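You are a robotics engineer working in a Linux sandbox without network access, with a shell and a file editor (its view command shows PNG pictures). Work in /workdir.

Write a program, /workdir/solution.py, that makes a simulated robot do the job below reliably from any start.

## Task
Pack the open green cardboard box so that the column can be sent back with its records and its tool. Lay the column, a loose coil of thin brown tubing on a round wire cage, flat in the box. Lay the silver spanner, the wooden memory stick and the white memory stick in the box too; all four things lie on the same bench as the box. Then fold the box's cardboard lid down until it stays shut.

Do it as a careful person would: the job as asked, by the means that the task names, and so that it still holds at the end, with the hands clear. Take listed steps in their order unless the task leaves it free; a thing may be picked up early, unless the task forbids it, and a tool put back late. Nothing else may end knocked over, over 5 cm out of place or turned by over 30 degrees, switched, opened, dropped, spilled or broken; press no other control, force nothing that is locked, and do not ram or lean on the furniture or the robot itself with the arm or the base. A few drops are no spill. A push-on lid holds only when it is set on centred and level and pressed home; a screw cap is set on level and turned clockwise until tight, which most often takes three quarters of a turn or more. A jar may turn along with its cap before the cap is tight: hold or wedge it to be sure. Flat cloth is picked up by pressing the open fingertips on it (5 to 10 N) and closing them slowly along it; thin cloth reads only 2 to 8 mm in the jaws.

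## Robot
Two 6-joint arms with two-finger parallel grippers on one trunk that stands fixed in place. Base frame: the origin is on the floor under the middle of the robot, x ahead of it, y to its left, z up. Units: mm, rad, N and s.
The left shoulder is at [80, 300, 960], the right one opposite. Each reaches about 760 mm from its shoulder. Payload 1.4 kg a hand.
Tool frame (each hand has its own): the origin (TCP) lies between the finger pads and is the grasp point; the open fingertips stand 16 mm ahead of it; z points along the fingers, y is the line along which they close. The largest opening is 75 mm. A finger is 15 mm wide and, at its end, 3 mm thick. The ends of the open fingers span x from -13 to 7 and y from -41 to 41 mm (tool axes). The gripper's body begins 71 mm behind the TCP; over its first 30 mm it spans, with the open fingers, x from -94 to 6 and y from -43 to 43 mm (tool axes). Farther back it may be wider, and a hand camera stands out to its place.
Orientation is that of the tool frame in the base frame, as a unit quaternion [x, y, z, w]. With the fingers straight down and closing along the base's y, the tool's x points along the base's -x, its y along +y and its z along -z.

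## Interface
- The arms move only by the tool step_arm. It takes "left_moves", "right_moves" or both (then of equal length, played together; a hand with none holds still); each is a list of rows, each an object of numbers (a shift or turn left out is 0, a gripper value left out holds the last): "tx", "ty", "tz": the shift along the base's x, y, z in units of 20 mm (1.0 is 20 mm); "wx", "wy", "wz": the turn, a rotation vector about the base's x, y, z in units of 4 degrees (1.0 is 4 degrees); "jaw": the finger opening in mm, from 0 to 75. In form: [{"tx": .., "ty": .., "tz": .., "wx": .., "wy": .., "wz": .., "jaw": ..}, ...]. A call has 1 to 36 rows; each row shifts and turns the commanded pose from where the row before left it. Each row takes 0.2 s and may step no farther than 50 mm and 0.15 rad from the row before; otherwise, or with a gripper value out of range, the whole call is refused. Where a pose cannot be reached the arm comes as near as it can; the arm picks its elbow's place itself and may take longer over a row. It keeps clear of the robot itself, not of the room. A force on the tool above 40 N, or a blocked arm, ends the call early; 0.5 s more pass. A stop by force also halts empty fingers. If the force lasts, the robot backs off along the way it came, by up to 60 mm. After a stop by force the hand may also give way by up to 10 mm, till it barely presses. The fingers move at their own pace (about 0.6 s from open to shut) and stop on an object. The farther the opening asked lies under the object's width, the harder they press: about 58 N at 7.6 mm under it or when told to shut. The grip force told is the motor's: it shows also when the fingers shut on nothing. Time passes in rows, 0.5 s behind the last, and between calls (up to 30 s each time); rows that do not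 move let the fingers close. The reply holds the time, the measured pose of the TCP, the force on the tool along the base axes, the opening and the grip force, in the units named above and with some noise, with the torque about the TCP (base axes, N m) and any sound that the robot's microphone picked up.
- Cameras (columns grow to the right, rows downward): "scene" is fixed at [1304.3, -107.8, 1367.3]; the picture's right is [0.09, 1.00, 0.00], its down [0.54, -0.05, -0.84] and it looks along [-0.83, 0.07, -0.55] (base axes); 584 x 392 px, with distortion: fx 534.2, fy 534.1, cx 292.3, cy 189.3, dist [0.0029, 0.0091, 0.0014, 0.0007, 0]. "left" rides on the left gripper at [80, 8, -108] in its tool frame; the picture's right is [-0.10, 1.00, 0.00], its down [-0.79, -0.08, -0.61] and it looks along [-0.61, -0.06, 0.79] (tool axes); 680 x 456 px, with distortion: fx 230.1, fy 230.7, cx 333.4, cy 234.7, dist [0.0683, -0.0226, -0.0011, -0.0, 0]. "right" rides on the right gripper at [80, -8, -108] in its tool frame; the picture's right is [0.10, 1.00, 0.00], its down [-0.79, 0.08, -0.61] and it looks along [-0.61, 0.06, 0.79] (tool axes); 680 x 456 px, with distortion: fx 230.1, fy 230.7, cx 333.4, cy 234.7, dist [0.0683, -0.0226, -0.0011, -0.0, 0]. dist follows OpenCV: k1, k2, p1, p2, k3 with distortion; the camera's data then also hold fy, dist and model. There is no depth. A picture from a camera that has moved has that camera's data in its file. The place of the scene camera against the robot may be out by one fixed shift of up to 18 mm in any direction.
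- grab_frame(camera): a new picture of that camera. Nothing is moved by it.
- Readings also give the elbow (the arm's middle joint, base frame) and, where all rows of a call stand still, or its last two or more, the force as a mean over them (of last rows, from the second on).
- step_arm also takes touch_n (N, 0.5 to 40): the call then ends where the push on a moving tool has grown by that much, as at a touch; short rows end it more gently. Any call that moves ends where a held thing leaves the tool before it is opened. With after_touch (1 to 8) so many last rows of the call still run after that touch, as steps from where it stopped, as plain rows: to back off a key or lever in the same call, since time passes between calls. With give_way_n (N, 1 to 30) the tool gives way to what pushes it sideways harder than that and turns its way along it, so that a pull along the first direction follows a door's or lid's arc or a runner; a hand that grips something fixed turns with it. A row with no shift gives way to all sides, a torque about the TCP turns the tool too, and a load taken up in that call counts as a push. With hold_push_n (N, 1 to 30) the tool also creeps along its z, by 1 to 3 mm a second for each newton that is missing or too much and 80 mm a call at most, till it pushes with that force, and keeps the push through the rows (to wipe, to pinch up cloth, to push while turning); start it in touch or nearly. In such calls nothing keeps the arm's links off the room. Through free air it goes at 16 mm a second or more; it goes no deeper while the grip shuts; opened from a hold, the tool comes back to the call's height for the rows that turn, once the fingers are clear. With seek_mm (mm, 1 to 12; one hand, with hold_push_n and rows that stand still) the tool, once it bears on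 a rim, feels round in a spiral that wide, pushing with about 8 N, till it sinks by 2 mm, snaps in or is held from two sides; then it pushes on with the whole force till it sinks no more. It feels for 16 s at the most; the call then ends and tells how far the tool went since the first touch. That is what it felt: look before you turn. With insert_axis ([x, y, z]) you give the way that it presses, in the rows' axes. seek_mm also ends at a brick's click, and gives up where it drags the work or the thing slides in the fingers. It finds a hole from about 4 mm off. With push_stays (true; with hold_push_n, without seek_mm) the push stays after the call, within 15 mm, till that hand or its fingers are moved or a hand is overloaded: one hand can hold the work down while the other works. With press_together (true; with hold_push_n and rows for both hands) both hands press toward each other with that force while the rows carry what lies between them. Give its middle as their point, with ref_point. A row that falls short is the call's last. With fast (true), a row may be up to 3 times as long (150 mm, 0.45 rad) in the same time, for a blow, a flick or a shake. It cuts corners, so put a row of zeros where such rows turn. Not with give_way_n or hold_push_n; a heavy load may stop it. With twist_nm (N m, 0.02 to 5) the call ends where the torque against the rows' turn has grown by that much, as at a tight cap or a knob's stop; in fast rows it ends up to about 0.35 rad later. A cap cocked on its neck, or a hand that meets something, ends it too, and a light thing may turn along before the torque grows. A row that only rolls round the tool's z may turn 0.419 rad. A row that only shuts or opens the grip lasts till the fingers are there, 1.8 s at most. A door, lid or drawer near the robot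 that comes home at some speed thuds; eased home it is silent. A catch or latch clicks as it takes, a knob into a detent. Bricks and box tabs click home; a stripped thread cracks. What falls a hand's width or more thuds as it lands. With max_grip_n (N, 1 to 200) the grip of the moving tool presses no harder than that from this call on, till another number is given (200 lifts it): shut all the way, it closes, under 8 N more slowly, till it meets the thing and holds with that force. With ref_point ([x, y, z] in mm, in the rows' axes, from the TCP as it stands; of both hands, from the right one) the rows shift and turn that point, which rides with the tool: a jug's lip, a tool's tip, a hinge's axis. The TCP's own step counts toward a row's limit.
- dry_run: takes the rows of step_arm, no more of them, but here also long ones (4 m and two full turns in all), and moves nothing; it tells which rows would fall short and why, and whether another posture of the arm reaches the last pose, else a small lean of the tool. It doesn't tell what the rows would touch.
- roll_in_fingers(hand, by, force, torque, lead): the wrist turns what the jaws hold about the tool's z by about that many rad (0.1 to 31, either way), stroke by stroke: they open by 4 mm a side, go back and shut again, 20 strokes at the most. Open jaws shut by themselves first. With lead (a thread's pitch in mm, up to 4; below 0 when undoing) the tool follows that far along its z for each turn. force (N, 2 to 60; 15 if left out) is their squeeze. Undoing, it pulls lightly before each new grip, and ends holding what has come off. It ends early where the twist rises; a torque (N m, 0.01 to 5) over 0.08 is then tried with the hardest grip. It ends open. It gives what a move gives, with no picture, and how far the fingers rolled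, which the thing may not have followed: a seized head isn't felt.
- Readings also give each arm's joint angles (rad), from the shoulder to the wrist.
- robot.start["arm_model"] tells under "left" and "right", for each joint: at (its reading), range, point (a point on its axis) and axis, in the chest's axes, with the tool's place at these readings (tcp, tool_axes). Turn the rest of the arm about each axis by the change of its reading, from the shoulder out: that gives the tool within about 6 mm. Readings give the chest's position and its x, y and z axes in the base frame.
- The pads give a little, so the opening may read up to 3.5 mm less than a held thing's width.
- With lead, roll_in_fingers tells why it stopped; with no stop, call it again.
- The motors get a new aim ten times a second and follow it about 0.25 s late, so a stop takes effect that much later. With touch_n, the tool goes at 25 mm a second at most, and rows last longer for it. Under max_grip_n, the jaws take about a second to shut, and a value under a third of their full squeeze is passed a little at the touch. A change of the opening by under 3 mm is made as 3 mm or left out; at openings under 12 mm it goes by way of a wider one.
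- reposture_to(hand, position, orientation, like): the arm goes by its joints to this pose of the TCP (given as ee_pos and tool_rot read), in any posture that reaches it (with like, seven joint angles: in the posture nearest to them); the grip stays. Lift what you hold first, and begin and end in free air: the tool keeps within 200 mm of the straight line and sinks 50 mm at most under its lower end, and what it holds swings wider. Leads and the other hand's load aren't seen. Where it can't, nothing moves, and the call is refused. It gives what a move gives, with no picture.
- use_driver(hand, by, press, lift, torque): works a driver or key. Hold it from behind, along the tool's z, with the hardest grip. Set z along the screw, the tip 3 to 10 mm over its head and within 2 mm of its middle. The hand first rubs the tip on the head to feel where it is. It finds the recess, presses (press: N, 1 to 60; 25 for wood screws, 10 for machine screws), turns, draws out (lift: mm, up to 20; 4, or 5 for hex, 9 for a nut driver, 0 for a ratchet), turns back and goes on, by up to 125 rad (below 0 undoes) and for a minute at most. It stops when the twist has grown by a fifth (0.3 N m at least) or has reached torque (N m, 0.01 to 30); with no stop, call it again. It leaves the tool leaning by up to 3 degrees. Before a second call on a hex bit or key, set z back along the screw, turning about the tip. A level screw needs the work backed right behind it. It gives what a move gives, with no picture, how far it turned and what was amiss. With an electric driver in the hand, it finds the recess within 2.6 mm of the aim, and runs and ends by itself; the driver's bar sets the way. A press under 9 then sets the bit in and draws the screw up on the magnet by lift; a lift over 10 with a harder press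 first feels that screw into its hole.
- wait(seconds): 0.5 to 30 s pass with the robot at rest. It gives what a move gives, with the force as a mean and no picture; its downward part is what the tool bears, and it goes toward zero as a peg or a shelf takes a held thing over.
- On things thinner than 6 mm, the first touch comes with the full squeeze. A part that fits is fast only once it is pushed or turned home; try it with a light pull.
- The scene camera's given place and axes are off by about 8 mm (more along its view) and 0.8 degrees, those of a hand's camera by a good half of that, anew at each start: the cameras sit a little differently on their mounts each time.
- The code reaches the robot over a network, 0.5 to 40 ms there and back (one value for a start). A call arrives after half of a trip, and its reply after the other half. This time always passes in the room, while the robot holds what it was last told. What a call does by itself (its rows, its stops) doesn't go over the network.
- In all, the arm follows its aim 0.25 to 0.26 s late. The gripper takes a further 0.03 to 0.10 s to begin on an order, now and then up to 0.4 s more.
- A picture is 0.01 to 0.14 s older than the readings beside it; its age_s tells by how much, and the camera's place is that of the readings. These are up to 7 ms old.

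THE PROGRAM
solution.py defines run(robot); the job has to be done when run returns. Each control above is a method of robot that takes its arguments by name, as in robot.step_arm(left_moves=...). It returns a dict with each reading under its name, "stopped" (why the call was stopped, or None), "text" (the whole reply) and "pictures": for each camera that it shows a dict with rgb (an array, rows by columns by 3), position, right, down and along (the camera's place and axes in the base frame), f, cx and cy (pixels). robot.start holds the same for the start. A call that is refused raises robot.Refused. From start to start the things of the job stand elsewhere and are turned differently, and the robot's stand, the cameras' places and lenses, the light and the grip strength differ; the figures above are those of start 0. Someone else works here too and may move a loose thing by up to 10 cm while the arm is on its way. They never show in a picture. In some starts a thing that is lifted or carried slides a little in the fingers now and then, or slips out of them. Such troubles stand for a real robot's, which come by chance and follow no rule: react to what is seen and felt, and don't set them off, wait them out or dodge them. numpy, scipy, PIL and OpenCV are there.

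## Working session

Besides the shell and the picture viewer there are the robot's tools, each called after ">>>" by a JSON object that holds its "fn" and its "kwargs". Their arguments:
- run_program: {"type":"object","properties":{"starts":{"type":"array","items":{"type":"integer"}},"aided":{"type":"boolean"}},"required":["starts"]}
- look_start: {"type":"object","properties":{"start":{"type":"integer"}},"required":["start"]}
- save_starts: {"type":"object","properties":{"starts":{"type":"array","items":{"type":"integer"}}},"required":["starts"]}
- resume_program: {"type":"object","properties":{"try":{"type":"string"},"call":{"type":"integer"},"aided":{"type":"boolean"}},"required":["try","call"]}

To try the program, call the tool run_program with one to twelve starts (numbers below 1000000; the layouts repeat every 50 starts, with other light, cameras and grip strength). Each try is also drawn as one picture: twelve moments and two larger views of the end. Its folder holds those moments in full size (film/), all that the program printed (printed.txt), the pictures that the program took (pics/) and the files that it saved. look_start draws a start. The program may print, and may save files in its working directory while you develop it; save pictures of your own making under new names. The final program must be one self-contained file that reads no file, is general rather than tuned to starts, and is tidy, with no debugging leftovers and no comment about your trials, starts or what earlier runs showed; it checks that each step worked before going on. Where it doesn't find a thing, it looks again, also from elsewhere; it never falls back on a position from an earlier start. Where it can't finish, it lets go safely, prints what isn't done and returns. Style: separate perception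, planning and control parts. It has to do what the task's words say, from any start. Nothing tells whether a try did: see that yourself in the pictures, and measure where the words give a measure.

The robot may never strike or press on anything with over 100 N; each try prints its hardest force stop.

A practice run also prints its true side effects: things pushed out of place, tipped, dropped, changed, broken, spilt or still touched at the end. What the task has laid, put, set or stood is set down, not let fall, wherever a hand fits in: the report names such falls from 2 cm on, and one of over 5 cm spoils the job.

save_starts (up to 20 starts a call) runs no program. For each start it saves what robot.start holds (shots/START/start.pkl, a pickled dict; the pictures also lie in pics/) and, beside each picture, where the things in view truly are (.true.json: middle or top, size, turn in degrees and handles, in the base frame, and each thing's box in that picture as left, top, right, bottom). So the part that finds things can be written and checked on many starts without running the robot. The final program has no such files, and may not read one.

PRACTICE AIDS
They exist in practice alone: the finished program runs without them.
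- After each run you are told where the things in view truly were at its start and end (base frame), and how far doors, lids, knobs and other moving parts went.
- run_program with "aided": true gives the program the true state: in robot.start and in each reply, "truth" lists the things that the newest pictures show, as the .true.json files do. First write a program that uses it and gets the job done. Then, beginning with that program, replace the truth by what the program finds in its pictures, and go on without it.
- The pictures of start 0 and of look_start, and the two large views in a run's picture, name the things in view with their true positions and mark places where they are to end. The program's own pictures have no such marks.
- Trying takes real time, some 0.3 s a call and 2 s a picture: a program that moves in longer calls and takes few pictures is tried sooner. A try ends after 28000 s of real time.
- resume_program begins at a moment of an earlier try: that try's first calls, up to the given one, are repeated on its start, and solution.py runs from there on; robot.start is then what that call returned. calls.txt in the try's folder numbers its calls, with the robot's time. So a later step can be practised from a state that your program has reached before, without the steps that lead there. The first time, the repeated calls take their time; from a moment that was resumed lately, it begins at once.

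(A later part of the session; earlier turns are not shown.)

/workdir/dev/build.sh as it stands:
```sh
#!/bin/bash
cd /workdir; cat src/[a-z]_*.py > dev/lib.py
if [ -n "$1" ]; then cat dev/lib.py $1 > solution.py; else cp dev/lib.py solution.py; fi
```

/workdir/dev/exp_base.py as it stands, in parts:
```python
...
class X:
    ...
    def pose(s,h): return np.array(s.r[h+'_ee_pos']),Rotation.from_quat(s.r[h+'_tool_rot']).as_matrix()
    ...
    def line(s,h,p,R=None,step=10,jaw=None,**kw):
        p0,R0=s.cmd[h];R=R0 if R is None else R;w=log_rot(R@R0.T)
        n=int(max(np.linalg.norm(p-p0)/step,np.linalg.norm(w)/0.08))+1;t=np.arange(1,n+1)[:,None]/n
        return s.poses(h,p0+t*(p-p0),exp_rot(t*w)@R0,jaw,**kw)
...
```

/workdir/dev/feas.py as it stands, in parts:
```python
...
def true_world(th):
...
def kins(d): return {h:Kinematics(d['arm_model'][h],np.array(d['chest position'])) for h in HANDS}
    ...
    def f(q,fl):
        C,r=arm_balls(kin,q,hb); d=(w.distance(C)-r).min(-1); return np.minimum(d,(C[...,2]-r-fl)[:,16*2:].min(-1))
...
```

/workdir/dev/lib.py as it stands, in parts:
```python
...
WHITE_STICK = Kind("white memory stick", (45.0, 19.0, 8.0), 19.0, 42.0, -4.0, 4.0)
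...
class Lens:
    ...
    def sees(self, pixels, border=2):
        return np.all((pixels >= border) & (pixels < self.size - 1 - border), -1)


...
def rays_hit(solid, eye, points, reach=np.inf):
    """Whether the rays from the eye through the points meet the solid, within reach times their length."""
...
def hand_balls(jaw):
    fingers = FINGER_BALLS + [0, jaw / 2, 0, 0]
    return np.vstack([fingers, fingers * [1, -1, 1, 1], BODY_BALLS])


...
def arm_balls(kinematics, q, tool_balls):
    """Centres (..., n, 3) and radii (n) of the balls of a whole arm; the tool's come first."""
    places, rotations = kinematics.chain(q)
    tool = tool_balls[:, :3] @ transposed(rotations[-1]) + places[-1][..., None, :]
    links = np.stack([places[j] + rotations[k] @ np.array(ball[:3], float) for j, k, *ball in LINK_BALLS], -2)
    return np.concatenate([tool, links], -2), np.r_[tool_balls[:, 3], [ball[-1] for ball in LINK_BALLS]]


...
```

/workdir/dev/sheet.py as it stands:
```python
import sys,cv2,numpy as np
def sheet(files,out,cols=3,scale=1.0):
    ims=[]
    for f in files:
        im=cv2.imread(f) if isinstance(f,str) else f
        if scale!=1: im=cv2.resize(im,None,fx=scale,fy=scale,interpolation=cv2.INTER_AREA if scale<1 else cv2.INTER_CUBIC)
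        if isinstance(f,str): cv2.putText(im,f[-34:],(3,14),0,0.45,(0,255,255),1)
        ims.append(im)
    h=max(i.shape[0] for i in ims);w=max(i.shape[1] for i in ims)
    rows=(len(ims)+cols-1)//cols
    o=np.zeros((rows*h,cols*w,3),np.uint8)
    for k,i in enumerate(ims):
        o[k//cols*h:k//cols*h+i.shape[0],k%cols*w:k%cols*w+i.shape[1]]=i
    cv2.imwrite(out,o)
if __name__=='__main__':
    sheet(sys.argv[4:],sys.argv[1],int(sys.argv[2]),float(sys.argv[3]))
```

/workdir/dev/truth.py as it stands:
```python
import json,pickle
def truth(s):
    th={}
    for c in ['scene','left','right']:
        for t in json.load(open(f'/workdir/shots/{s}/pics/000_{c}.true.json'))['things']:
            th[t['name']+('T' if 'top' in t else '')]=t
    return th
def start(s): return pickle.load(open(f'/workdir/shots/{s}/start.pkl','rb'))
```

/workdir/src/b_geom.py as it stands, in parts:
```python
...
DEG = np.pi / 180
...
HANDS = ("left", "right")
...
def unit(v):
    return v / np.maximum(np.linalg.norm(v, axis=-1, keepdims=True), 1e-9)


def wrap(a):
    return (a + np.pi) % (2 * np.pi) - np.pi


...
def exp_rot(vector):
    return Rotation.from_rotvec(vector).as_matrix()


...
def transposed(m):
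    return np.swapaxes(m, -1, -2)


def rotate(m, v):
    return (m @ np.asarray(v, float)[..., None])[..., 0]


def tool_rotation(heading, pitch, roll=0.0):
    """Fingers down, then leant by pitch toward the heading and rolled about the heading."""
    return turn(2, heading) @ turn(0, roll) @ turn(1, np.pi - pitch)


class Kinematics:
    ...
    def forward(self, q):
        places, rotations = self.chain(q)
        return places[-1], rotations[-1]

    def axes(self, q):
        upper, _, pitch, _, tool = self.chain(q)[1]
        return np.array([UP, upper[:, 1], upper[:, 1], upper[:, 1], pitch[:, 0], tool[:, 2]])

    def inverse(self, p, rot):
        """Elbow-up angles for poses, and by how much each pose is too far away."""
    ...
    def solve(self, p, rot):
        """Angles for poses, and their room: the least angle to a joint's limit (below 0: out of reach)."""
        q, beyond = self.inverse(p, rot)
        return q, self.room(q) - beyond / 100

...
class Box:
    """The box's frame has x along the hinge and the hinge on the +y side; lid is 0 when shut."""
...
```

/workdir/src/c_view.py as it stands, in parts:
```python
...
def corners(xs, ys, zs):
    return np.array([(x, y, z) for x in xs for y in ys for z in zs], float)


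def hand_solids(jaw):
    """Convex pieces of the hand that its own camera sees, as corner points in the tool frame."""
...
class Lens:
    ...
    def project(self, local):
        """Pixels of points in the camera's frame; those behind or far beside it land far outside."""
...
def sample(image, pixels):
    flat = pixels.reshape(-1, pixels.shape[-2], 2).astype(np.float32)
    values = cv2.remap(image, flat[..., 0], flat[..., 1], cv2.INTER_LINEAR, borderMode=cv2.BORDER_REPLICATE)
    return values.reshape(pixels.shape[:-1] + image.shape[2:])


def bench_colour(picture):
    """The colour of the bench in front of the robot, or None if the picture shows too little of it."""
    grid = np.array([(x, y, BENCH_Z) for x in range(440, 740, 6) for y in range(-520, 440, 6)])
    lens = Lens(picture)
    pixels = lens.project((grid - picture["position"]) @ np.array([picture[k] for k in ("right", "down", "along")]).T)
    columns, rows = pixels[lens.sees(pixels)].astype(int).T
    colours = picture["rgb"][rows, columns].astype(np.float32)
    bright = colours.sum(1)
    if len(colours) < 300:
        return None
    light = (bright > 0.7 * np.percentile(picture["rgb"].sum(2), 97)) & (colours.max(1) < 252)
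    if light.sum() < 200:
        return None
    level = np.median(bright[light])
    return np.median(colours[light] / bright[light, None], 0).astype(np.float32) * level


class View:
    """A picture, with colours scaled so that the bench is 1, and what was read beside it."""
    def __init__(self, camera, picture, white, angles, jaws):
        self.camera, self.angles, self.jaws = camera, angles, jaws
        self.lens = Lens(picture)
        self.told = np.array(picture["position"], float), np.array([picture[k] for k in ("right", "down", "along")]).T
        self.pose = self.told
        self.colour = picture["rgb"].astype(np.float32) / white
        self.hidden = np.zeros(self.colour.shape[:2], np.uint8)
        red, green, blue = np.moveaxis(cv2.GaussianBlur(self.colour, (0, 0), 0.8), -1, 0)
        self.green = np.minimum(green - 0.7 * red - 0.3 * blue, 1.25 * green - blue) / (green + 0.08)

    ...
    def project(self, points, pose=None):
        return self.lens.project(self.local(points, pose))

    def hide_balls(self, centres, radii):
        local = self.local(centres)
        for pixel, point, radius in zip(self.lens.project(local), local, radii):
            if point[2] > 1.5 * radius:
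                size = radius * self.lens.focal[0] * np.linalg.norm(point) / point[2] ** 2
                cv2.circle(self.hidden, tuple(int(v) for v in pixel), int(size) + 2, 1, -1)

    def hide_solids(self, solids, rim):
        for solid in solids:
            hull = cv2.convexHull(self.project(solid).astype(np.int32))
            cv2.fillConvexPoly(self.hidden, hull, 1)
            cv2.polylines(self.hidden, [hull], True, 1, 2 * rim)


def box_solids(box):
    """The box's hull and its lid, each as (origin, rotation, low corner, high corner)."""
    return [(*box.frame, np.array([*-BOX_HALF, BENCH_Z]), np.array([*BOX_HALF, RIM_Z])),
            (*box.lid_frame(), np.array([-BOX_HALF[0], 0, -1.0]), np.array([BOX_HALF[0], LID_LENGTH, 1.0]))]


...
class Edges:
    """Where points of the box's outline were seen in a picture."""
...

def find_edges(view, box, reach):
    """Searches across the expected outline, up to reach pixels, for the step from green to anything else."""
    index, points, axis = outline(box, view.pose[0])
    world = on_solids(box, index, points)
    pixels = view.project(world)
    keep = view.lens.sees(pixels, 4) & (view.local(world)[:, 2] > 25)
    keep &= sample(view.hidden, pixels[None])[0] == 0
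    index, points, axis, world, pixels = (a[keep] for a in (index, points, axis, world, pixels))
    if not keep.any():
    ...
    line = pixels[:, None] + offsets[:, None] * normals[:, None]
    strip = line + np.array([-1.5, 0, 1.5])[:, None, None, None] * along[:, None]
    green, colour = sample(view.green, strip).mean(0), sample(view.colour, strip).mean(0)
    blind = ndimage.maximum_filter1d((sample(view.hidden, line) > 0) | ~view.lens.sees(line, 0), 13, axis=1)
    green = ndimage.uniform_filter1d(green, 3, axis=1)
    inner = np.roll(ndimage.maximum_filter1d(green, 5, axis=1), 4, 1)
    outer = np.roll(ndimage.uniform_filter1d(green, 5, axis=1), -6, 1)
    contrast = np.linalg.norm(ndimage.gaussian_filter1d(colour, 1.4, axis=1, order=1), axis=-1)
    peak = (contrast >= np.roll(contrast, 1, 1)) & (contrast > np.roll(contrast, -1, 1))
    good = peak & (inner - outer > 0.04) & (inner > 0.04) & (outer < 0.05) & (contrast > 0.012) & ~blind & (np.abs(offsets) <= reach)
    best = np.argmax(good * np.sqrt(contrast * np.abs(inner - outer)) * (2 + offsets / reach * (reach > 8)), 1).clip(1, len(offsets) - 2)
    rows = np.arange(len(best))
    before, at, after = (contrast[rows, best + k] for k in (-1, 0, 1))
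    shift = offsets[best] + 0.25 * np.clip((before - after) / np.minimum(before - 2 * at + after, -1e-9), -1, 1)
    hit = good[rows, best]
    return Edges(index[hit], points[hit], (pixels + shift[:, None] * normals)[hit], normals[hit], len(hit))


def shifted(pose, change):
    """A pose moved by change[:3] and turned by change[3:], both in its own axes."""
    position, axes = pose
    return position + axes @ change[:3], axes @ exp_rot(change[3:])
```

```bash
cd /workdir; python - <<'EOF'
p='/workdir/src/c_view.py';s=open(p).read()
i=s.index('def shifted(')
s=s[:i]+'''def guess_box(view, lids):
    """The few poses of the box whose silhouettes best cover the green in a picture, the best first."""
    green = cv2.morphologyEx((view.green > 0.055).astype(np.uint8), cv2.MORPH_OPEN, np.ones((2, 2), np.uint8))
    green = ndimage.binary_fill_holes(cv2.morphologyEx(green, cv2.MORPH_CLOSE, np.ones((5, 5), np.uint8)))
    gain = np.where(green, 1, np.where(view.hidden, 0, -0.8)).astype(np.float32)
    gain = cv2.resize(gain, None, fx=0.25, fy=0.25, interpolation=cv2.INTER_AREA)

    def scores(box, shifts):
        solids = [corners(*zip(low, high)) @ rot.T + origin for origin, rot, low, high in box_solids(box)]
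        for pair in np.round((view.project(np.array(solids) + shifts[:, None, None]) - 1.5) * 4).astype(np.int32):
            mask = np.zeros(gain.shape, np.uint8)
            for pixels in pair:
                cv2.fillConvexPoly(mask, cv2.convexHull(pixels), 1, shift=4)
            yield cv2.mean(gain, mask)[0] * cv2.countNonZero(mask)

    def best(box, shifts):
        found = list(scores(box, shifts))
        x, y, _ = shifts[np.argmax(found)]
        return max(found), replace(box, x=box.x + x, y=box.y + y)

    coarse = corners(np.arange(360, 800, 40), np.arange(-320, 360, 40), [0])
    fine = corners(*[np.arange(-24, 25, 8)] * 2, [0])
    found = [best(best(Box(0, 0, yaw * DEG, lid), coarse)[1], fine) for yaw in range(-180, 180, 8) for lid in lids]
    kept = []
    for _, box in sorted(found, key=lambda pair: -pair[0]):
        if all(abs(wrap(box.yaw - other.yaw)) > 20 * DEG or box.lid != other.lid for other in kept):
            kept.append(box)
    return kept[:4]


# The finger's two edges that its camera sees against the room; y counts from the pad.
FINGER_OUTLINES = (((-49.7, 2.1, -37.9), (-28.4, 1.1, -11.3), (-17.7, 0.5, 1.7), (-5.4, 0.7, 16.2), (2, 1, 17.6)),
                   ((6.7, 3.1, 14), (6.3, 5.9, 0.4), (6.8, 7.7, -12.1), (7.6, 15, -31.9)))


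def find_fingers(view, mount, reach):
    """Points of the fingers' outline, the pixels at which the dark ends there, their normals, and how many were sought."""
    pairs = np.array([pair for line in FINGER_OUTLINES for pair in zip(line, line[1:])]) + [0, view.jaws[view.camera] / 2, 0]
    pairs = np.repeat(np.vstack([pairs, pairs * [1, -1, 1]]), 4, axis=0)
    way = pairs[:, 1] - pairs[:, 0]
    points = pairs[:, 0] + way * np.resize([0.125, 0.375, 0.625, 0.875], len(way))[:, None]
    pixels = view.project(points, mount)
    normals = unit(view.project(points + unit(way), mount) - pixels)[:, ::-1] * [1, -1] * np.sign(points[:, 1:2])
    offsets = np.arange(-reach - 3, reach + 3.1, 0.5)
    grey = sample(view.colour.mean(2), pixels[:, None] + offsets[:, None] * normals[:, None])
    slope = ndimage.gaussian_filter1d(grey, 1.4, axis=1, order=1)
    good = (np.roll(grey, 5, 1) < 0.35) & (np.roll(grey, -5, 1) > 0.45) & (np.abs(offsets) <= reach)
    shift, hit = strongest_peaks(slope, good * slope, offsets)
    return points[hit], (pixels + shift[:, None] * normals)[hit], normals[hit], len(hit)


'''
old=s[s.index("    peak = (contrast >="):s.index("    return Edges(index[hit]")]
new='''    good = (inner - outer > 0.04) & (inner > 0.04) & (outer < 0.05) & (contrast > 0.012) & ~blind & (np.abs(offsets) <= reach)
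    merit = good * np.sqrt(contrast * np.abs(inner - outer)) * (2 + offsets / reach * (reach > 8))
    shift, hit = strongest_peaks(contrast, merit, offsets)
'''
s=s.replace(old,new)
s=s.replace('def find_edges(','''def strongest_peaks(profiles, merit, offsets):
    """For each profile the offset of its peak of highest merit, and whether it has one."""
    merit = merit * (profiles >= np.roll(profiles, 1, 1)) * (profiles > np.roll(profiles, -1, 1))
    rows, best = np.arange(len(merit)), np.argmax(merit, 1).clip(1, len(offsets) - 2)
    before, at, after = (profiles[rows, best + k] for k in (-1, 0, 1))
    return offsets[best] + 0.25 * np.clip((before - after) / np.minimum(before - 2 * at + after, -1e-9), -1, 1), merit[rows, best] > 0


def find_edges(''')
s=s.replace('''        self.told = np.array(picture["position"], float), np.array([picture[k] for k in ("right", "down", "along")]).T
        self.pose = self.told
''','''        self.pose = self.told = told_pose(picture)
''')
s=s.replace('''def bench_colour(picture):''','''def told_pose(picture):
    return np.array(picture["position"], float), np.array([picture[k] for k in ("right", "down", "along")]).T


def bench_colour(picture):''')
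s=s.replace('''    pixels = lens.project((grid - picture["position"]) @ np.array([picture[k] for k in ("right", "down", "along")]).T)
''','''    position, axes = told_pose(picture)
    pixels = lens.project((grid - position) @ axes)
''')
open(p,'w').write(s)
p='/workdir/src/b_geom.py';s=open(p).read()
s=s.replace('''def tool_rotation(''','''def chained(outer, inner):
    """The pose that inner, given in the frame outer, has in the frame that outer is given in."""
    return outer[0] + rotate(outer[1], inner[0]), outer[1] @ inner[1]


def inverted(pose):
    return -rotate(transposed(pose[1]), pose[0]), transposed(pose[1])


def shifted(pose, change):
    """A pose moved by change[:3] and turned by change[3:], both in its own axes."""
    return chained(pose, (change[:3], exp_rot(change[3:])))


def tool_rotation(''')
open(p,'w').write(s)
EOF
cat > src/d1_track.py <<'EOF'
# ======================================================================================
# Perception: where cameras, hands and box truly are
# ======================================================================================

class Calibration:
    """An iterated Kalman filter over the cameras' mounts, the joints' zero errors and the box's pose."""

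    MOUNT = {"scene": slice(0, 6), "left": slice(6, 12), "right": slice(12, 18)}
    JOINTS = {"left": slice(18, 24), "right": slice(24, 30)}
    BOX, SLACK = slice(30, 34), slice(34, 40)       # the slack is one picture's own error of pose
    AT_REST, ANYWHERE = np.array([0.3, 0.3, 0.1 * DEG, 0.3 * DEG]), np.array([40, 40, 10 * DEG, 15 * DEG])

    def __init__(self, kinematics, mounts):
        self.kinematics, self.mounts = kinematics, mounts
        hand_mount, joints = [3, 3, 5.5] + [0.4 * DEG] * 3, np.array([0.7, 0.7, 0.8, 3.5, 2, 2.5]) * DEG
        self.mean = np.zeros(40)
        self.cov = np.diag(np.r_[[12] * 3, [0.9 * DEG] * 3, hand_mount, hand_mount, joints, joints, np.ones(10)] ** 2)

    @property
    def box(self):
        return Box(*self.mean[self.BOX])

    def offsets(self, hand):
        return self.mean[self.JOINTS[hand]]

    def mount(self, hand, state):
        return shifted(self.mounts[hand], state[self.MOUNT[hand]])

    def camera_pose(self, view, state=None):
        state, camera = self.mean if state is None else state, view.camera
        if camera == "scene":
            return shifted(view.told, state[self.MOUNT[camera]] + 0.3 * state[self.SLACK])
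        tool = self.kinematics[camera].forward(view.angles[camera] + state[self.JOINTS[camera]])
        return shifted(chained(tool, self.mount(camera, state)), state[self.SLACK])

    def doubt(self, hand, q):
        """The standard error of the TCP's place relative to the box."""
        rows = np.zeros((3, len(self.mean)))
        places = self.kinematics[hand].forward(q + np.vstack([np.zeros(6), np.eye(6) * 1e-4]))[0]
        rows[:, self.JOINTS[hand]] = (places[1:] - places[0]).T / 1e-4
        rows[:2, self.BOX][:, :2] = -np.eye(2)
        return float(np.sqrt(np.trace(rows @ self.cov @ rows.T)))

    def fit(self, camera, mean, cov, measure, reaches):
        """Fits to what measure(state, reach) finds. Gives the result, its share of the outline and its surprise."""
        mean, cov = mean.copy(), cov.copy()
        mean[self.SLACK], cov[self.SLACK], cov[:, self.SLACK] = 0, 0, 0
        cov[self.SLACK, self.SLACK] = np.diag(np.repeat([0.7, 0.15 * DEG], 3) ** 2)
        prior, steps, state = np.linalg.inv(cov), np.diag(1e-2 * np.sqrt(np.diag(cov))), mean
        used = np.r_[self.MOUNT[camera], self.JOINTS.get(camera, slice(0, 0)), self.BOX, self.SLACK]
        for reach in reaches:
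            misses, expected = measure(state, reach)
            for _ in range(2):
                now = misses(state)
                slopes = np.zeros((len(now), len(state)))
                for k in used:
                    slopes[:, k] = (misses(state + steps[k]) - now) / steps[k, k]
                weights = 1 / (1 + (now / max(0.7, reach / 5)) ** 2) / max(1.3, reach / 6) ** 2
                info = prior + slopes.T * weights @ slopes
                state = state - np.linalg.solve(info, slopes.T @ (weights * now) + prior @ (state - mean))
        close = int(np.sum(np.abs(misses(state)) < 1))
        return Fit(state, np.linalg.inv(info), close, close / max(expected, 1), float((state - mean) @ prior @ (state - mean)))

    def fit_box(self, view, guess=None):
        """Fits to the box's outline: with the box at rest, or with the box anywhere near a guess."""
        mean, cov = self.mean.copy(), self.cov.copy()
        cov[self.BOX, self.BOX] += np.diag((self.AT_REST if guess is None else self.ANYWHERE) ** 2)
        if guess is not None:
            mean[self.BOX] = astuple(guess)

        def measure(state, reach):
            view.pose = self.camera_pose(view, state)
            edges = find_edges(view, Box(*state[self.BOX]), reach)
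            return lambda s: edges.misses(view, self.camera_pose(view, s), Box(*s[self.BOX])), edges.expected

        return self.fit(view.camera, mean, cov, measure, (20, 10, 5, 3) if view.camera == "scene" else (45, 30, 15, 8, 4, 3))

    def fit_fingers(self, view):
        def measure(state, reach):
            points, pixels, normals, expected = find_fingers(view, self.mount(view.camera, state), reach)
            return lambda s: np.sum((view.project(points, self.mount(view.camera, s)) - pixels) * normals, -1), expected

        return self.fit(view.camera, self.mean, self.cov, measure, (25, 15, 8, 4, 2))

    def adopt(self, fit):
        self.mean, self.cov = fit.state.copy(), fit.cov
        self.mean[self.SLACK] = 0


@dataclass
class Fit:
    state: np.ndarray
    cov: np.ndarray
    count: int                          # points of the outline that were found where the fit puts them
    share: float
    surprise: float                     # squared Mahalanobis distance from what was expected

    @property
    def good(self):
        return self.count >= 25 and self.share > 0.55 and self.surprise < 40


EOF
cat > src/d4_eyes.py <<'EOF'
class Eyes:
    """Turns pictures into calibrated views, and keeps track of the box."""

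    def __init__(self, kinematics, start):
        self.kinematics = kinematics
        mounts = {hand: chained(inverted(read_pose(start, hand)), told_pose(start["pictures"][hand])) for hand in HANDS}
        self.calibration = Calibration(kinematics, mounts)
        self.whites = {}
        self.mount_known = set()

    @property
    def box(self):
        return self.calibration.box

    def view(self, camera, picture, reading):
        white = bench_colour(picture)
        if white is not None or camera not in self.whites:
            self.whites[camera] = np.percentile(picture["rgb"], 95, axis=(0, 1)).astype(np.float32) if white is None else white
        poses = {hand: read_pose(reading, hand) for hand in HANDS}
        if camera in HANDS:
            poses[camera] = chained(told_pose(picture), inverted(self.calibration.mounts[camera]))
        angles = {hand: self.kinematics[hand].inverse(*poses[hand])[0] for hand in HANDS}
        view = View(camera, picture, self.whites[camera], angles, {hand: reading[hand + "_gripper_width"] for hand in HANDS})
        if camera in HANDS and camera not in self.mount_known:
            fit = self.calibration.fit_fingers(view)
            if fit.good and fit.share > 0.65:
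                self.calibration.adopt(fit)
                self.mount_known.add(camera)
        view.pose = self.calibration.camera_pose(view)
        for hand in HANDS:
            kin, q = self.kinematics[hand], angles[hand] + self.calibration.offsets(hand)
            if hand == camera:
                p, rot = kin.forward(q)
                view.hide_solids([solid @ rot.T + p for solid in hand_solids(view.jaws[hand])], 4 if hand in self.mount_known else 12)
            else:
                centres, radii = arm_balls(kin, q, hand_balls(view.jaws[hand]))
                view.hide_balls(centres, radii + 8)
        return view

    def settle(self, view, fit):
        """Takes a fit over if it is good, and gives the view its best pose."""
        if fit.good:
            self.calibration.adopt(fit)
        view.pose = self.calibration.camera_pose(view, fit.state if fit.good else None)
        return fit.good

    def follow_box(self, view):
        """Whether the view shows the box where it is thought to be."""
        return self.settle(view, self.calibration.fit_box(view))

    def find_box(self, view, guesses):
        """Whether the view shows the box near one of the guesses."""
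        fits = [self.calibration.fit_box(view, guess) for guess in guesses]
        return self.settle(view, max(fits, key=lambda fit: fit.good * fit.count * fit.share))


EOF
python - <<'EOF'
p='/workdir/src/b_geom.py';s=open(p).read()
s=s.replace('''def tool_rotation(''','''def read_pose(reading, hand):
    return np.array(reading[hand + "_ee_pos"], float), Rotation.from_quat(reading[hand + "_tool_rot"]).as_matrix()


def tool_rotation(''')
open(p,'w').write(s)
EOF
sed -i 's/src\/\[a-z\]_\*.py/src\/[a-z]*.py/' dev/build.sh; cd dev; ./build.sh; cat > t5.py <<'EOF'
from feas import *
from multiprocessing import Pool
np.set_printoptions(precision=1,suppress=True,linewidth=200)
def job(s):
    d=start(s);box,T=true_world(truth(s));K=kins(d);t=time.time()
    E=Eyes(K,d);v=E.view('scene',d['pictures']['scene'],d)
    g=guess_box(v,[80*DEG]);fits=[E.calibration.fit_box(v,b) for b in g]
    ok=E.find_box(v,g)
    err=lambda b:np.array([b.x-box.x,b.y-box.y,wrap(b.yaw-box.yaw)/DEG,(b.lid-box.lid)/DEG])
    o=f'{s:2d} {ok} guess {err(g[0])} fit {err(E.box)} '+' '.join(f'{f.count}/{f.share:.2f}/{f.surprise:.0f}' for f in fits[:3])
    for h in HANDS:
        v=E.view(h,d['pictures'][h],d);f=E.calibration.fit_box(v);E.settle(v,f);o+=f' | {h in E.mount_known:d} {f.count}/{f.share:.2f}/{f.surprise:.0f}'
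    return o+f' {err(E.box)} {time.time()-t:.1f}'
with Pool(2) as p:
    for o in p.imap(job,range(40)): print(o,flush=True)
EOF
OMP_NUM_THREADS=1 python t5.py
```

```text
 0 True guess [  0.  -15.    2.    0.1] fit [ -1.9 -14.4   0.4   0.7] 186/0.82/0 26/0.11/1 75/0.42/1 | 1 65/0.89/1 | 1 64/0.98/1 [ 0.4 -2.2  0.1  0.5] 0.7
 1 True guess [ 5.  -1.  -1.   0.1] fit [-3.2  4.5  1.2  0.3] 219/0.97/0 78/0.34/48 219/0.97/1 | 1 47/0.90/3 | 1 57/0.95/2 [-2.1  3.2  1.   0.3] 0.7
 2 True guess [-16.    5.    2.    0.1] fit [ 8.3  5.  -0.5  0.8] 228/1.00/2 228/1.00/3 145/0.64/3 | 1 55/0.90/1 | 1 59/0.91/9 [ 1.6 -2.1 -1.8  0.8] 0.7
 3 True guess [-20.  -21.   -4.    0.1] fit [-0.3 -1.2 -0.2  0.1] 132/0.90/2 84/0.60/4 132/0.90/3 | 1 36/0.97/5 | 1 76/0.97/1 [4.8 1.3 0.2 0.1] 0.7
 4 True guess [-8.  -5.   2.   0.1] fit [ 9.6  3.9 -0.6  0.5] 173/0.95/6 101/0.54/5 173/0.95/6 | 1 38/0.97/2 | 1 87/0.96/1 [10.4 -1.5 -0.4  0.5] 0.7
 5 True guess [-12.    8.    1.    0.1] fit [ 1.1 17.  -0.8  0.9] 221/0.97/1 221/0.97/1 20/0.10/1 | 1 64/0.94/3 | 1 33/1.00/1 [-5.8 -3.8  0.   0.8] 0.7
 6 True guess [-3.   7.   2.   0.1] fit [-2.  -2.5  0.4  0.9] 216/0.98/1 217/0.98/2 49/0.26/3 | 1 68/0.96/1 | 1 53/0.96/3 [ 9.2 -0.4  0.3  0.9] 0.7
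 7 True guess [-22.    2.    3.    0.1] fit [ 2.8 -2.2 -0.   0.7] 227/0.99/2 227/0.99/2 119/0.52/3 | 1 58/0.95/2 | 1 44/0.68/3 [ 2.2 -0.8 -0.3  0.5] 0.7
 8 True guess [ 6.3 -6.6 -1.7  0.1] fit [-6.1 -8.2 -0.4  0.2] 221/0.97/1 83/0.36/0 16/0.09/0 | 1 42/1.00/1 | 1 68/0.93/3 [-6.9 -6.1 -0.9  0.3] 0.7
 9 True guess [5.  3.  4.  0.1] fit [ 3.6  2.7  0.2 -0.7] 188/0.93/0 188/0.93/1 85/0.59/1 | 1 53/0.96/1 | 1 58/0.95/0 [-2.   2.2 -0.1 -0.5] 0.7
10 True guess [-18.   36.   -3.    0.1] fit [-1.1 11.3 -0.4  0.5] 217/0.94/3 67/0.30/1 69/0.36/0 | 1 54/0.98/3 | 1 53/0.70/2 [ 4.6 -2.4 -0.3  0.3] 0.7
11 True guess [  -2.    12.  -177.     0.1] fit [-7.6  2.4 -0.4  0.1] 33/0.26/2 51/0.61/2 43/0.29/1 | 1 56/0.97/0 | 1 81/0.91/3 [-0.7 -0.4 -0.   1.5] 0.6
12 True guess [-5.  -4.   1.   0.1] fit [ 4.6 -8.5  0.4  0.1] 177/0.97/1 34/0.18/1 177/0.97/2 | 1 46/1.00/1 | 1 76/0.90/3 [-1.3 -0.3  0.5  0.1] 0.7
13 True guess [  43.   -19.  -174.     0.1] fit [30.1 -9.8  0.   0.8] 32/0.18/1 156/0.91/0 157/0.92/1 | 1 67/0.92/4 | 1 0/0.00/0 [-2.6 -3.1 -0.5  0.2] 0.6
14 True guess [12.   7.   3.   0.1] fit [12.9 13.1 -0.   0.2] 196/0.87/1 90/0.40/21 196/0.87/1 | 1 60/0.82/1 | 1 53/0.66/5 [-11.    3.1  -0.4  -0.1] 0.7
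15 True guess [-12.   12.   -1.    0.1] fit [9.1 8.6 0.  0.2] 228/1.00/3 94/0.53/2 27/0.12/2 | 1 58/0.95/5 | 1 0/0.00/0 [ 0.7 10.5  0.5  0.2] 0.7
16 True guess [-31.    4.   -6.    0.1] fit [-14.1   1.4  -1.    0.3] 136/0.87/1 76/0.41/1 74/0.40/1 | 1 65/0.92/1 | 0 108/1.00/4 [-12.8   6.   -0.4   0.5] 0.7
17 True guess [-18.  -21.   -4.    0.1] fit [ 8.4 -5.   0.9  1.1] 205/0.90/4 205/0.90/4 71/0.31/1 | 0 34/0.79/2 | 1 75/0.88/1 [ 5.8 -3.3  0.6  1.1] 0.7
18 True guess [5.  4.  4.  0.1] fit [-0.2  6.5  0.1  0.5] 216/0.95/0 56/0.26/0 8/0.05/0 | 0 49/0.89/1 | 1 44/0.81/2 [ 0.9 -4.   0.3  0.5] 0.7
19 True guess [-7.   9.  -2.   0.1] fit [7.5 4.  0.4 0.7] 226/0.99/1 225/0.99/2 101/0.44/2 | 1 38/0.58/4 | 1 25/0.96/0 [-7.3 -1.7  1.   0.5] 0.7
20 True guess [ 6.  22.  -1.   0.1] fit [ 5.9  8.9 -0.3  0.2] 168/0.97/1 58/0.49/2 81/0.70/5 | 1 57/0.64/2 | 1 44/0.90/6 [ 1.  -2.4  0.9  0.1] 0.6
21 True guess [  6.   15.  177.    0.1] fit [9.5 7.3 0.1 0.6] 61/0.69/2 153/0.85/1 152/0.85/2 | 1 50/0.91/3 | 1 73/0.96/4 [ 0.9 -8.1 -0.4  0.2] 0.7
22 True guess [22.  28.  -2.   0.1] fit [13.5 -6.8 -0.2  0.1] 197/0.87/4 116/0.72/5 67/0.29/4 | 1 47/0.98/2 | 1 53/0.98/4 [-6.9 -1.9 -0.3  0.4] 0.7
23 True guess [-15.  -17.   -3.    0.1] fit [ -1.5 -13.5  -0.4  -0.4] 224/0.99/1 60/0.32/2 95/0.50/7 | 1 75/1.00/1 | 1 58/0.97/1 [ 7.8  0.6 -0.6 -0.1] 0.7
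24 True guess [-21.8 -14.9   3.7   0.1] fit [-1.1 -3.2  0.7  0.7] 229/1.00/1 229/1.00/2 54/0.25/7 | 1 62/0.97/0 | 1 93/0.98/3 [2.  3.2 0.5 0.9] 0.7
25 True guess [ 4.  -1.   0.   0.1] fit [10.4  0.9  0.2 -0.5] 170/0.90/0 170/0.90/1 82/0.79/0 | 1 55/1.00/1 | 1 64/0.97/1 [ 1.7 -1.8 -0.2  0.1] 0.6
26 True guess [-16.    9.    1.    0.1] fit [-13.4   8.6   0.5  -0.4] 192/0.97/0 95/0.48/3 192/0.97/2 | 1 66/0.96/2 | 0 52/0.96/1 [-4.2  0.7  0.2 -0.1] 0.7
27 True guess [-8.  17.  -6.   0.1] fit [4.6 1.5 1.  0.6] 154/0.86/1 96/0.48/1 153/0.85/4 | 1 42/0.98/2 | 1 48/0.96/1 [-12.3   2.6   0.5   0.8] 0.7
28 True guess [-21.8  25.   -1.8   0.1] fit [ 8.5  5.9 -0.6  0.6] 214/0.93/2 215/0.94/2 96/0.53/1 | 1 50/0.96/4 | 1 76/0.97/0 [-5.2  3.6  0.1  0.4] 0.7
29 True guess [-3.   2.   0.   0.1] fit [-3.3 12.2  0.2 -0.3] 206/0.99/2 89/0.39/1 37/0.22/1 | 1 49/0.59/7 | 1 50/0.89/4 [12.1 -4.3  0.  -0.2] 0.7
30 True guess [-9.  -6.  -2.   0.1] fit [ 2.2 -1.4 -0.1  0. ] 160/0.80/1 158/0.79/2 59/0.30/1 | 1 83/0.98/4 | 1 35/0.95/1 [14.3 -3.4 -0.5  0.1] 0.7
31 True guess [ -7.  -14.   -2.    0.1] fit [  8.  -10.    0.1   0.8] 227/0.99/1 227/0.99/1 55/0.24/8 | 1 58/0.89/1 | 1 37/1.00/1 [ 1.4 -6.6  0.1  0.7] 0.7
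32 True guess [-12.    7.    0.    0.1] fit [-12.3   2.9  -0.7  -0.7] 185/0.88/1 93/0.52/1 29/0.13/3 | 1 37/1.00/1 | 1 72/0.94/12 [24.1 -1.1  0.4 -0.3] 0.7
33 True guess [ 4.6 -4.4 -0.5  0.1] fit [ 4.3 -6.8 -0.6 -0.1] 132/0.80/1 30/0.22/1 28/0.15/1 | 1 46/1.00/1 | 1 74/0.93/3 [-8.5  2.9 -0.5  0.6] 0.6
34 True guess [-4.  -3.  -2.   0.1] fit [ 6.   3.1 -0.2  0.4] 196/0.89/0 89/0.46/0 42/0.18/1 | 1 43/0.96/4 | 1 69/0.99/4 [-12.7  -5.   -0.8   0.4] 0.7
35 True guess [-8.  11.   2.   0.1] fit [ 3.9  0.6 -0.1  0.1] 215/0.94/1 36/0.16/1 112/0.49/3 | 1 56/1.00/4 | 1 82/0.94/4 [15.  -0.8 -0.   0.1] 0.7
36 True guess [16.  -4.   5.   0.1] fit [-0.   7.1  0.   0.5] 216/0.98/1 217/0.98/1 73/0.36/7 | 1 60/0.88/1 | 1 64/0.97/8 [6.7 4.4 1.4 0.4] 0.7
37 True guess [ -4.  -14.   -3.    0.1] fit [  0.9 -11.6  -0.2  -0.3] 130/0.82/1 32/0.14/0 28/0.13/0 | 1 39/0.54/2 | 1 51/1.00/2 [ -1.1 -11.7  -0.4  -0.3] 0.7
38 True guess [ -7.  -14.    4.    0.1] fit [  7.1 -11.3  -0.2   0.6] 211/0.97/0 213/0.98/0 24/0.10/0 | 1 45/0.82/1 | 1 81/0.99/1 [-0.8  0.9 -0.7  0.4] 0.7
39 True guess [16.  -3.  -1.   0.1] fit [21.7 -2.6 -0.2  0.8] 222/0.99/3 63/0.45/6 27/0.15/1 | 1 36/1.00/0 | 1 76/0.96/1 [15.2  2.4 -0.4  0.7] 0.7
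```

```bash
cd /workdir; cat > src/d2_things.py <<'EOF'
# ======================================================================================
# Perception: the things
# ======================================================================================

BENCH_AREA = np.array([[250.0, -620.0], [830.0, 620.0]])


class Plan:
    """A view redrawn from above for a level plane; rows run along x and columns along y."""

    def __init__(self, view, box, area, height, step):
        self.low, self.step = area[0], step
        xs, ys = (np.arange(a, b, step) for a, b in area.T)
        points = np.stack([*np.meshgrid(xs, ys, indexing="ij"), np.full((len(xs), len(ys)), height)], -1)
        local, eye = view.local(points), view.pose[0]
        pixels = view.lens.project(local)
        self.colour = sample(view.colour, pixels)
        seen = view.lens.sees(pixels) & (local[..., 2] > 30) & (sample(view.hidden, pixels) == 0)
        for origin, rot, low, high in box_solids(box):
            seen &= ~rays_hit((origin, rot, low - 3, high + 3), eye, points, 1)
        self.seen = seen
        self.sharpness = view.lens.focal[0] * (eye[2] - height) / np.maximum(local[..., 2], 30) ** 3
EOF
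cd dev; ./build.sh; cat > det0.py <<'EOF'
from feas import *
from sheet import sheet
def start_views(s):
    d=start(s);box,T=true_world(truth(s));K=kins(d)
    E=Eyes(K,d);V=[E.view('scene',d['pictures']['scene'],d)];E.find_box(V[0],guess_box(V[0],[80*DEG]))
    for h in HANDS:
        V.append(E.view(h,d['pictures'][h],d));E.follow_box(V[-1])
    for v in V: E.follow_box(v)
    return V,E.box,T,box
def log_views(f):
    log,st=pickle.load(open(f,'rb'));K=kins(st);E=Eyes(K,st);V=[]
    v=E.view('scene',st['pictures']['scene'],st);E.find_box(v,guess_box(v,[80*DEG]))
    for c,pic,r,th in log:
        V.append(E.view(c,pic,r));E.follow_box(V[-1])
    for v in V: E.follow_box(v)
    box,T=true_world(log[0][3])
    return V,E.box,T,box
if __name__=='__main__':
    D={s:start_views(s) for s in range(40)}
    for s in (2,12,27): D[100+s]=log_views(f'../runs/007_start{s}/log.pkl');print(D[100+s][1],D[100+s][3])
    for V,*_ in D.values():
        for v in V: v.colour=v.colour.astype(np.float16);v.green=None
    pickle.dump(D,open('views.pkl','wb'))
EOF
python det0.py; cat > t6.py <<'EOF'
from det0 import *
D=pickle.load(open('views.pkl','rb'))
ims=[]
for s in (0,3,6,13,24,31):
    V,box,T,_=D[s];row=[]
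    for v in (V[0],V[2]):
        v.colour=v.colour.astype(np.float32)
        P=Plan(v,box,np.array([[280,-560],[800,-20.]]),756,2)
        c=P.colour;R,G,B=np.moveaxis(cv2.GaussianBlur(c,(0,0),1.5),-1,0)
        a=np.clip(c[:,:,::-1]*200,0,255).astype(np.uint8);a[~P.seen]=(80,0,0)
        b=(B-.75*G-.25*R)/(G+.05);b=cv2.cvtColor(np.clip(128+b*2000,0,255).astype(np.uint8),cv2.COLOR_GRAY2BGR);b[~P.seen]=(80,0,0)
        if WHITE_STICK in T: cv2.circle(b,tuple(((T[WHITE_STICK].centre[:2]-P.low)/2).astype(int)[::-1]),22,(0,0,255),1)
        row+=[a,b]
    ims.append(np.hstack(row))
sheet(ims,'../view/a.png',2,.9)
EOF
python t6.py
```

```text
Box(x=np.float64(576.5381549717556), y=np.float64(-23.94635724562517), yaw=np.float64(1.5174109329387895), lid=np.float64(1.3918978140709626)) Box(x=576.0, y=3.0, yaw=1.5707963267948966, lid=1.3945180723434694)
Box(x=np.float64(554.1147869976508), y=np.float64(31.27171961511207), yaw=np.float64(0.05768468178919374), lid=np.float64(1.3963627398360838)) Box(x=557.0, y=28.0, yaw=0.05235987755982989, lid=1.3945180723434694)
Box(x=np.float64(517.7525059388126), y=np.float64(58.73710838468044), yaw=np.float64(-1.4973311810652785), lid=np.float64(1.4047394534694595)) Box(x=536.0, y=55.0, yaw=-1.5009831567151235, lid=1.3945180723434694)
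```

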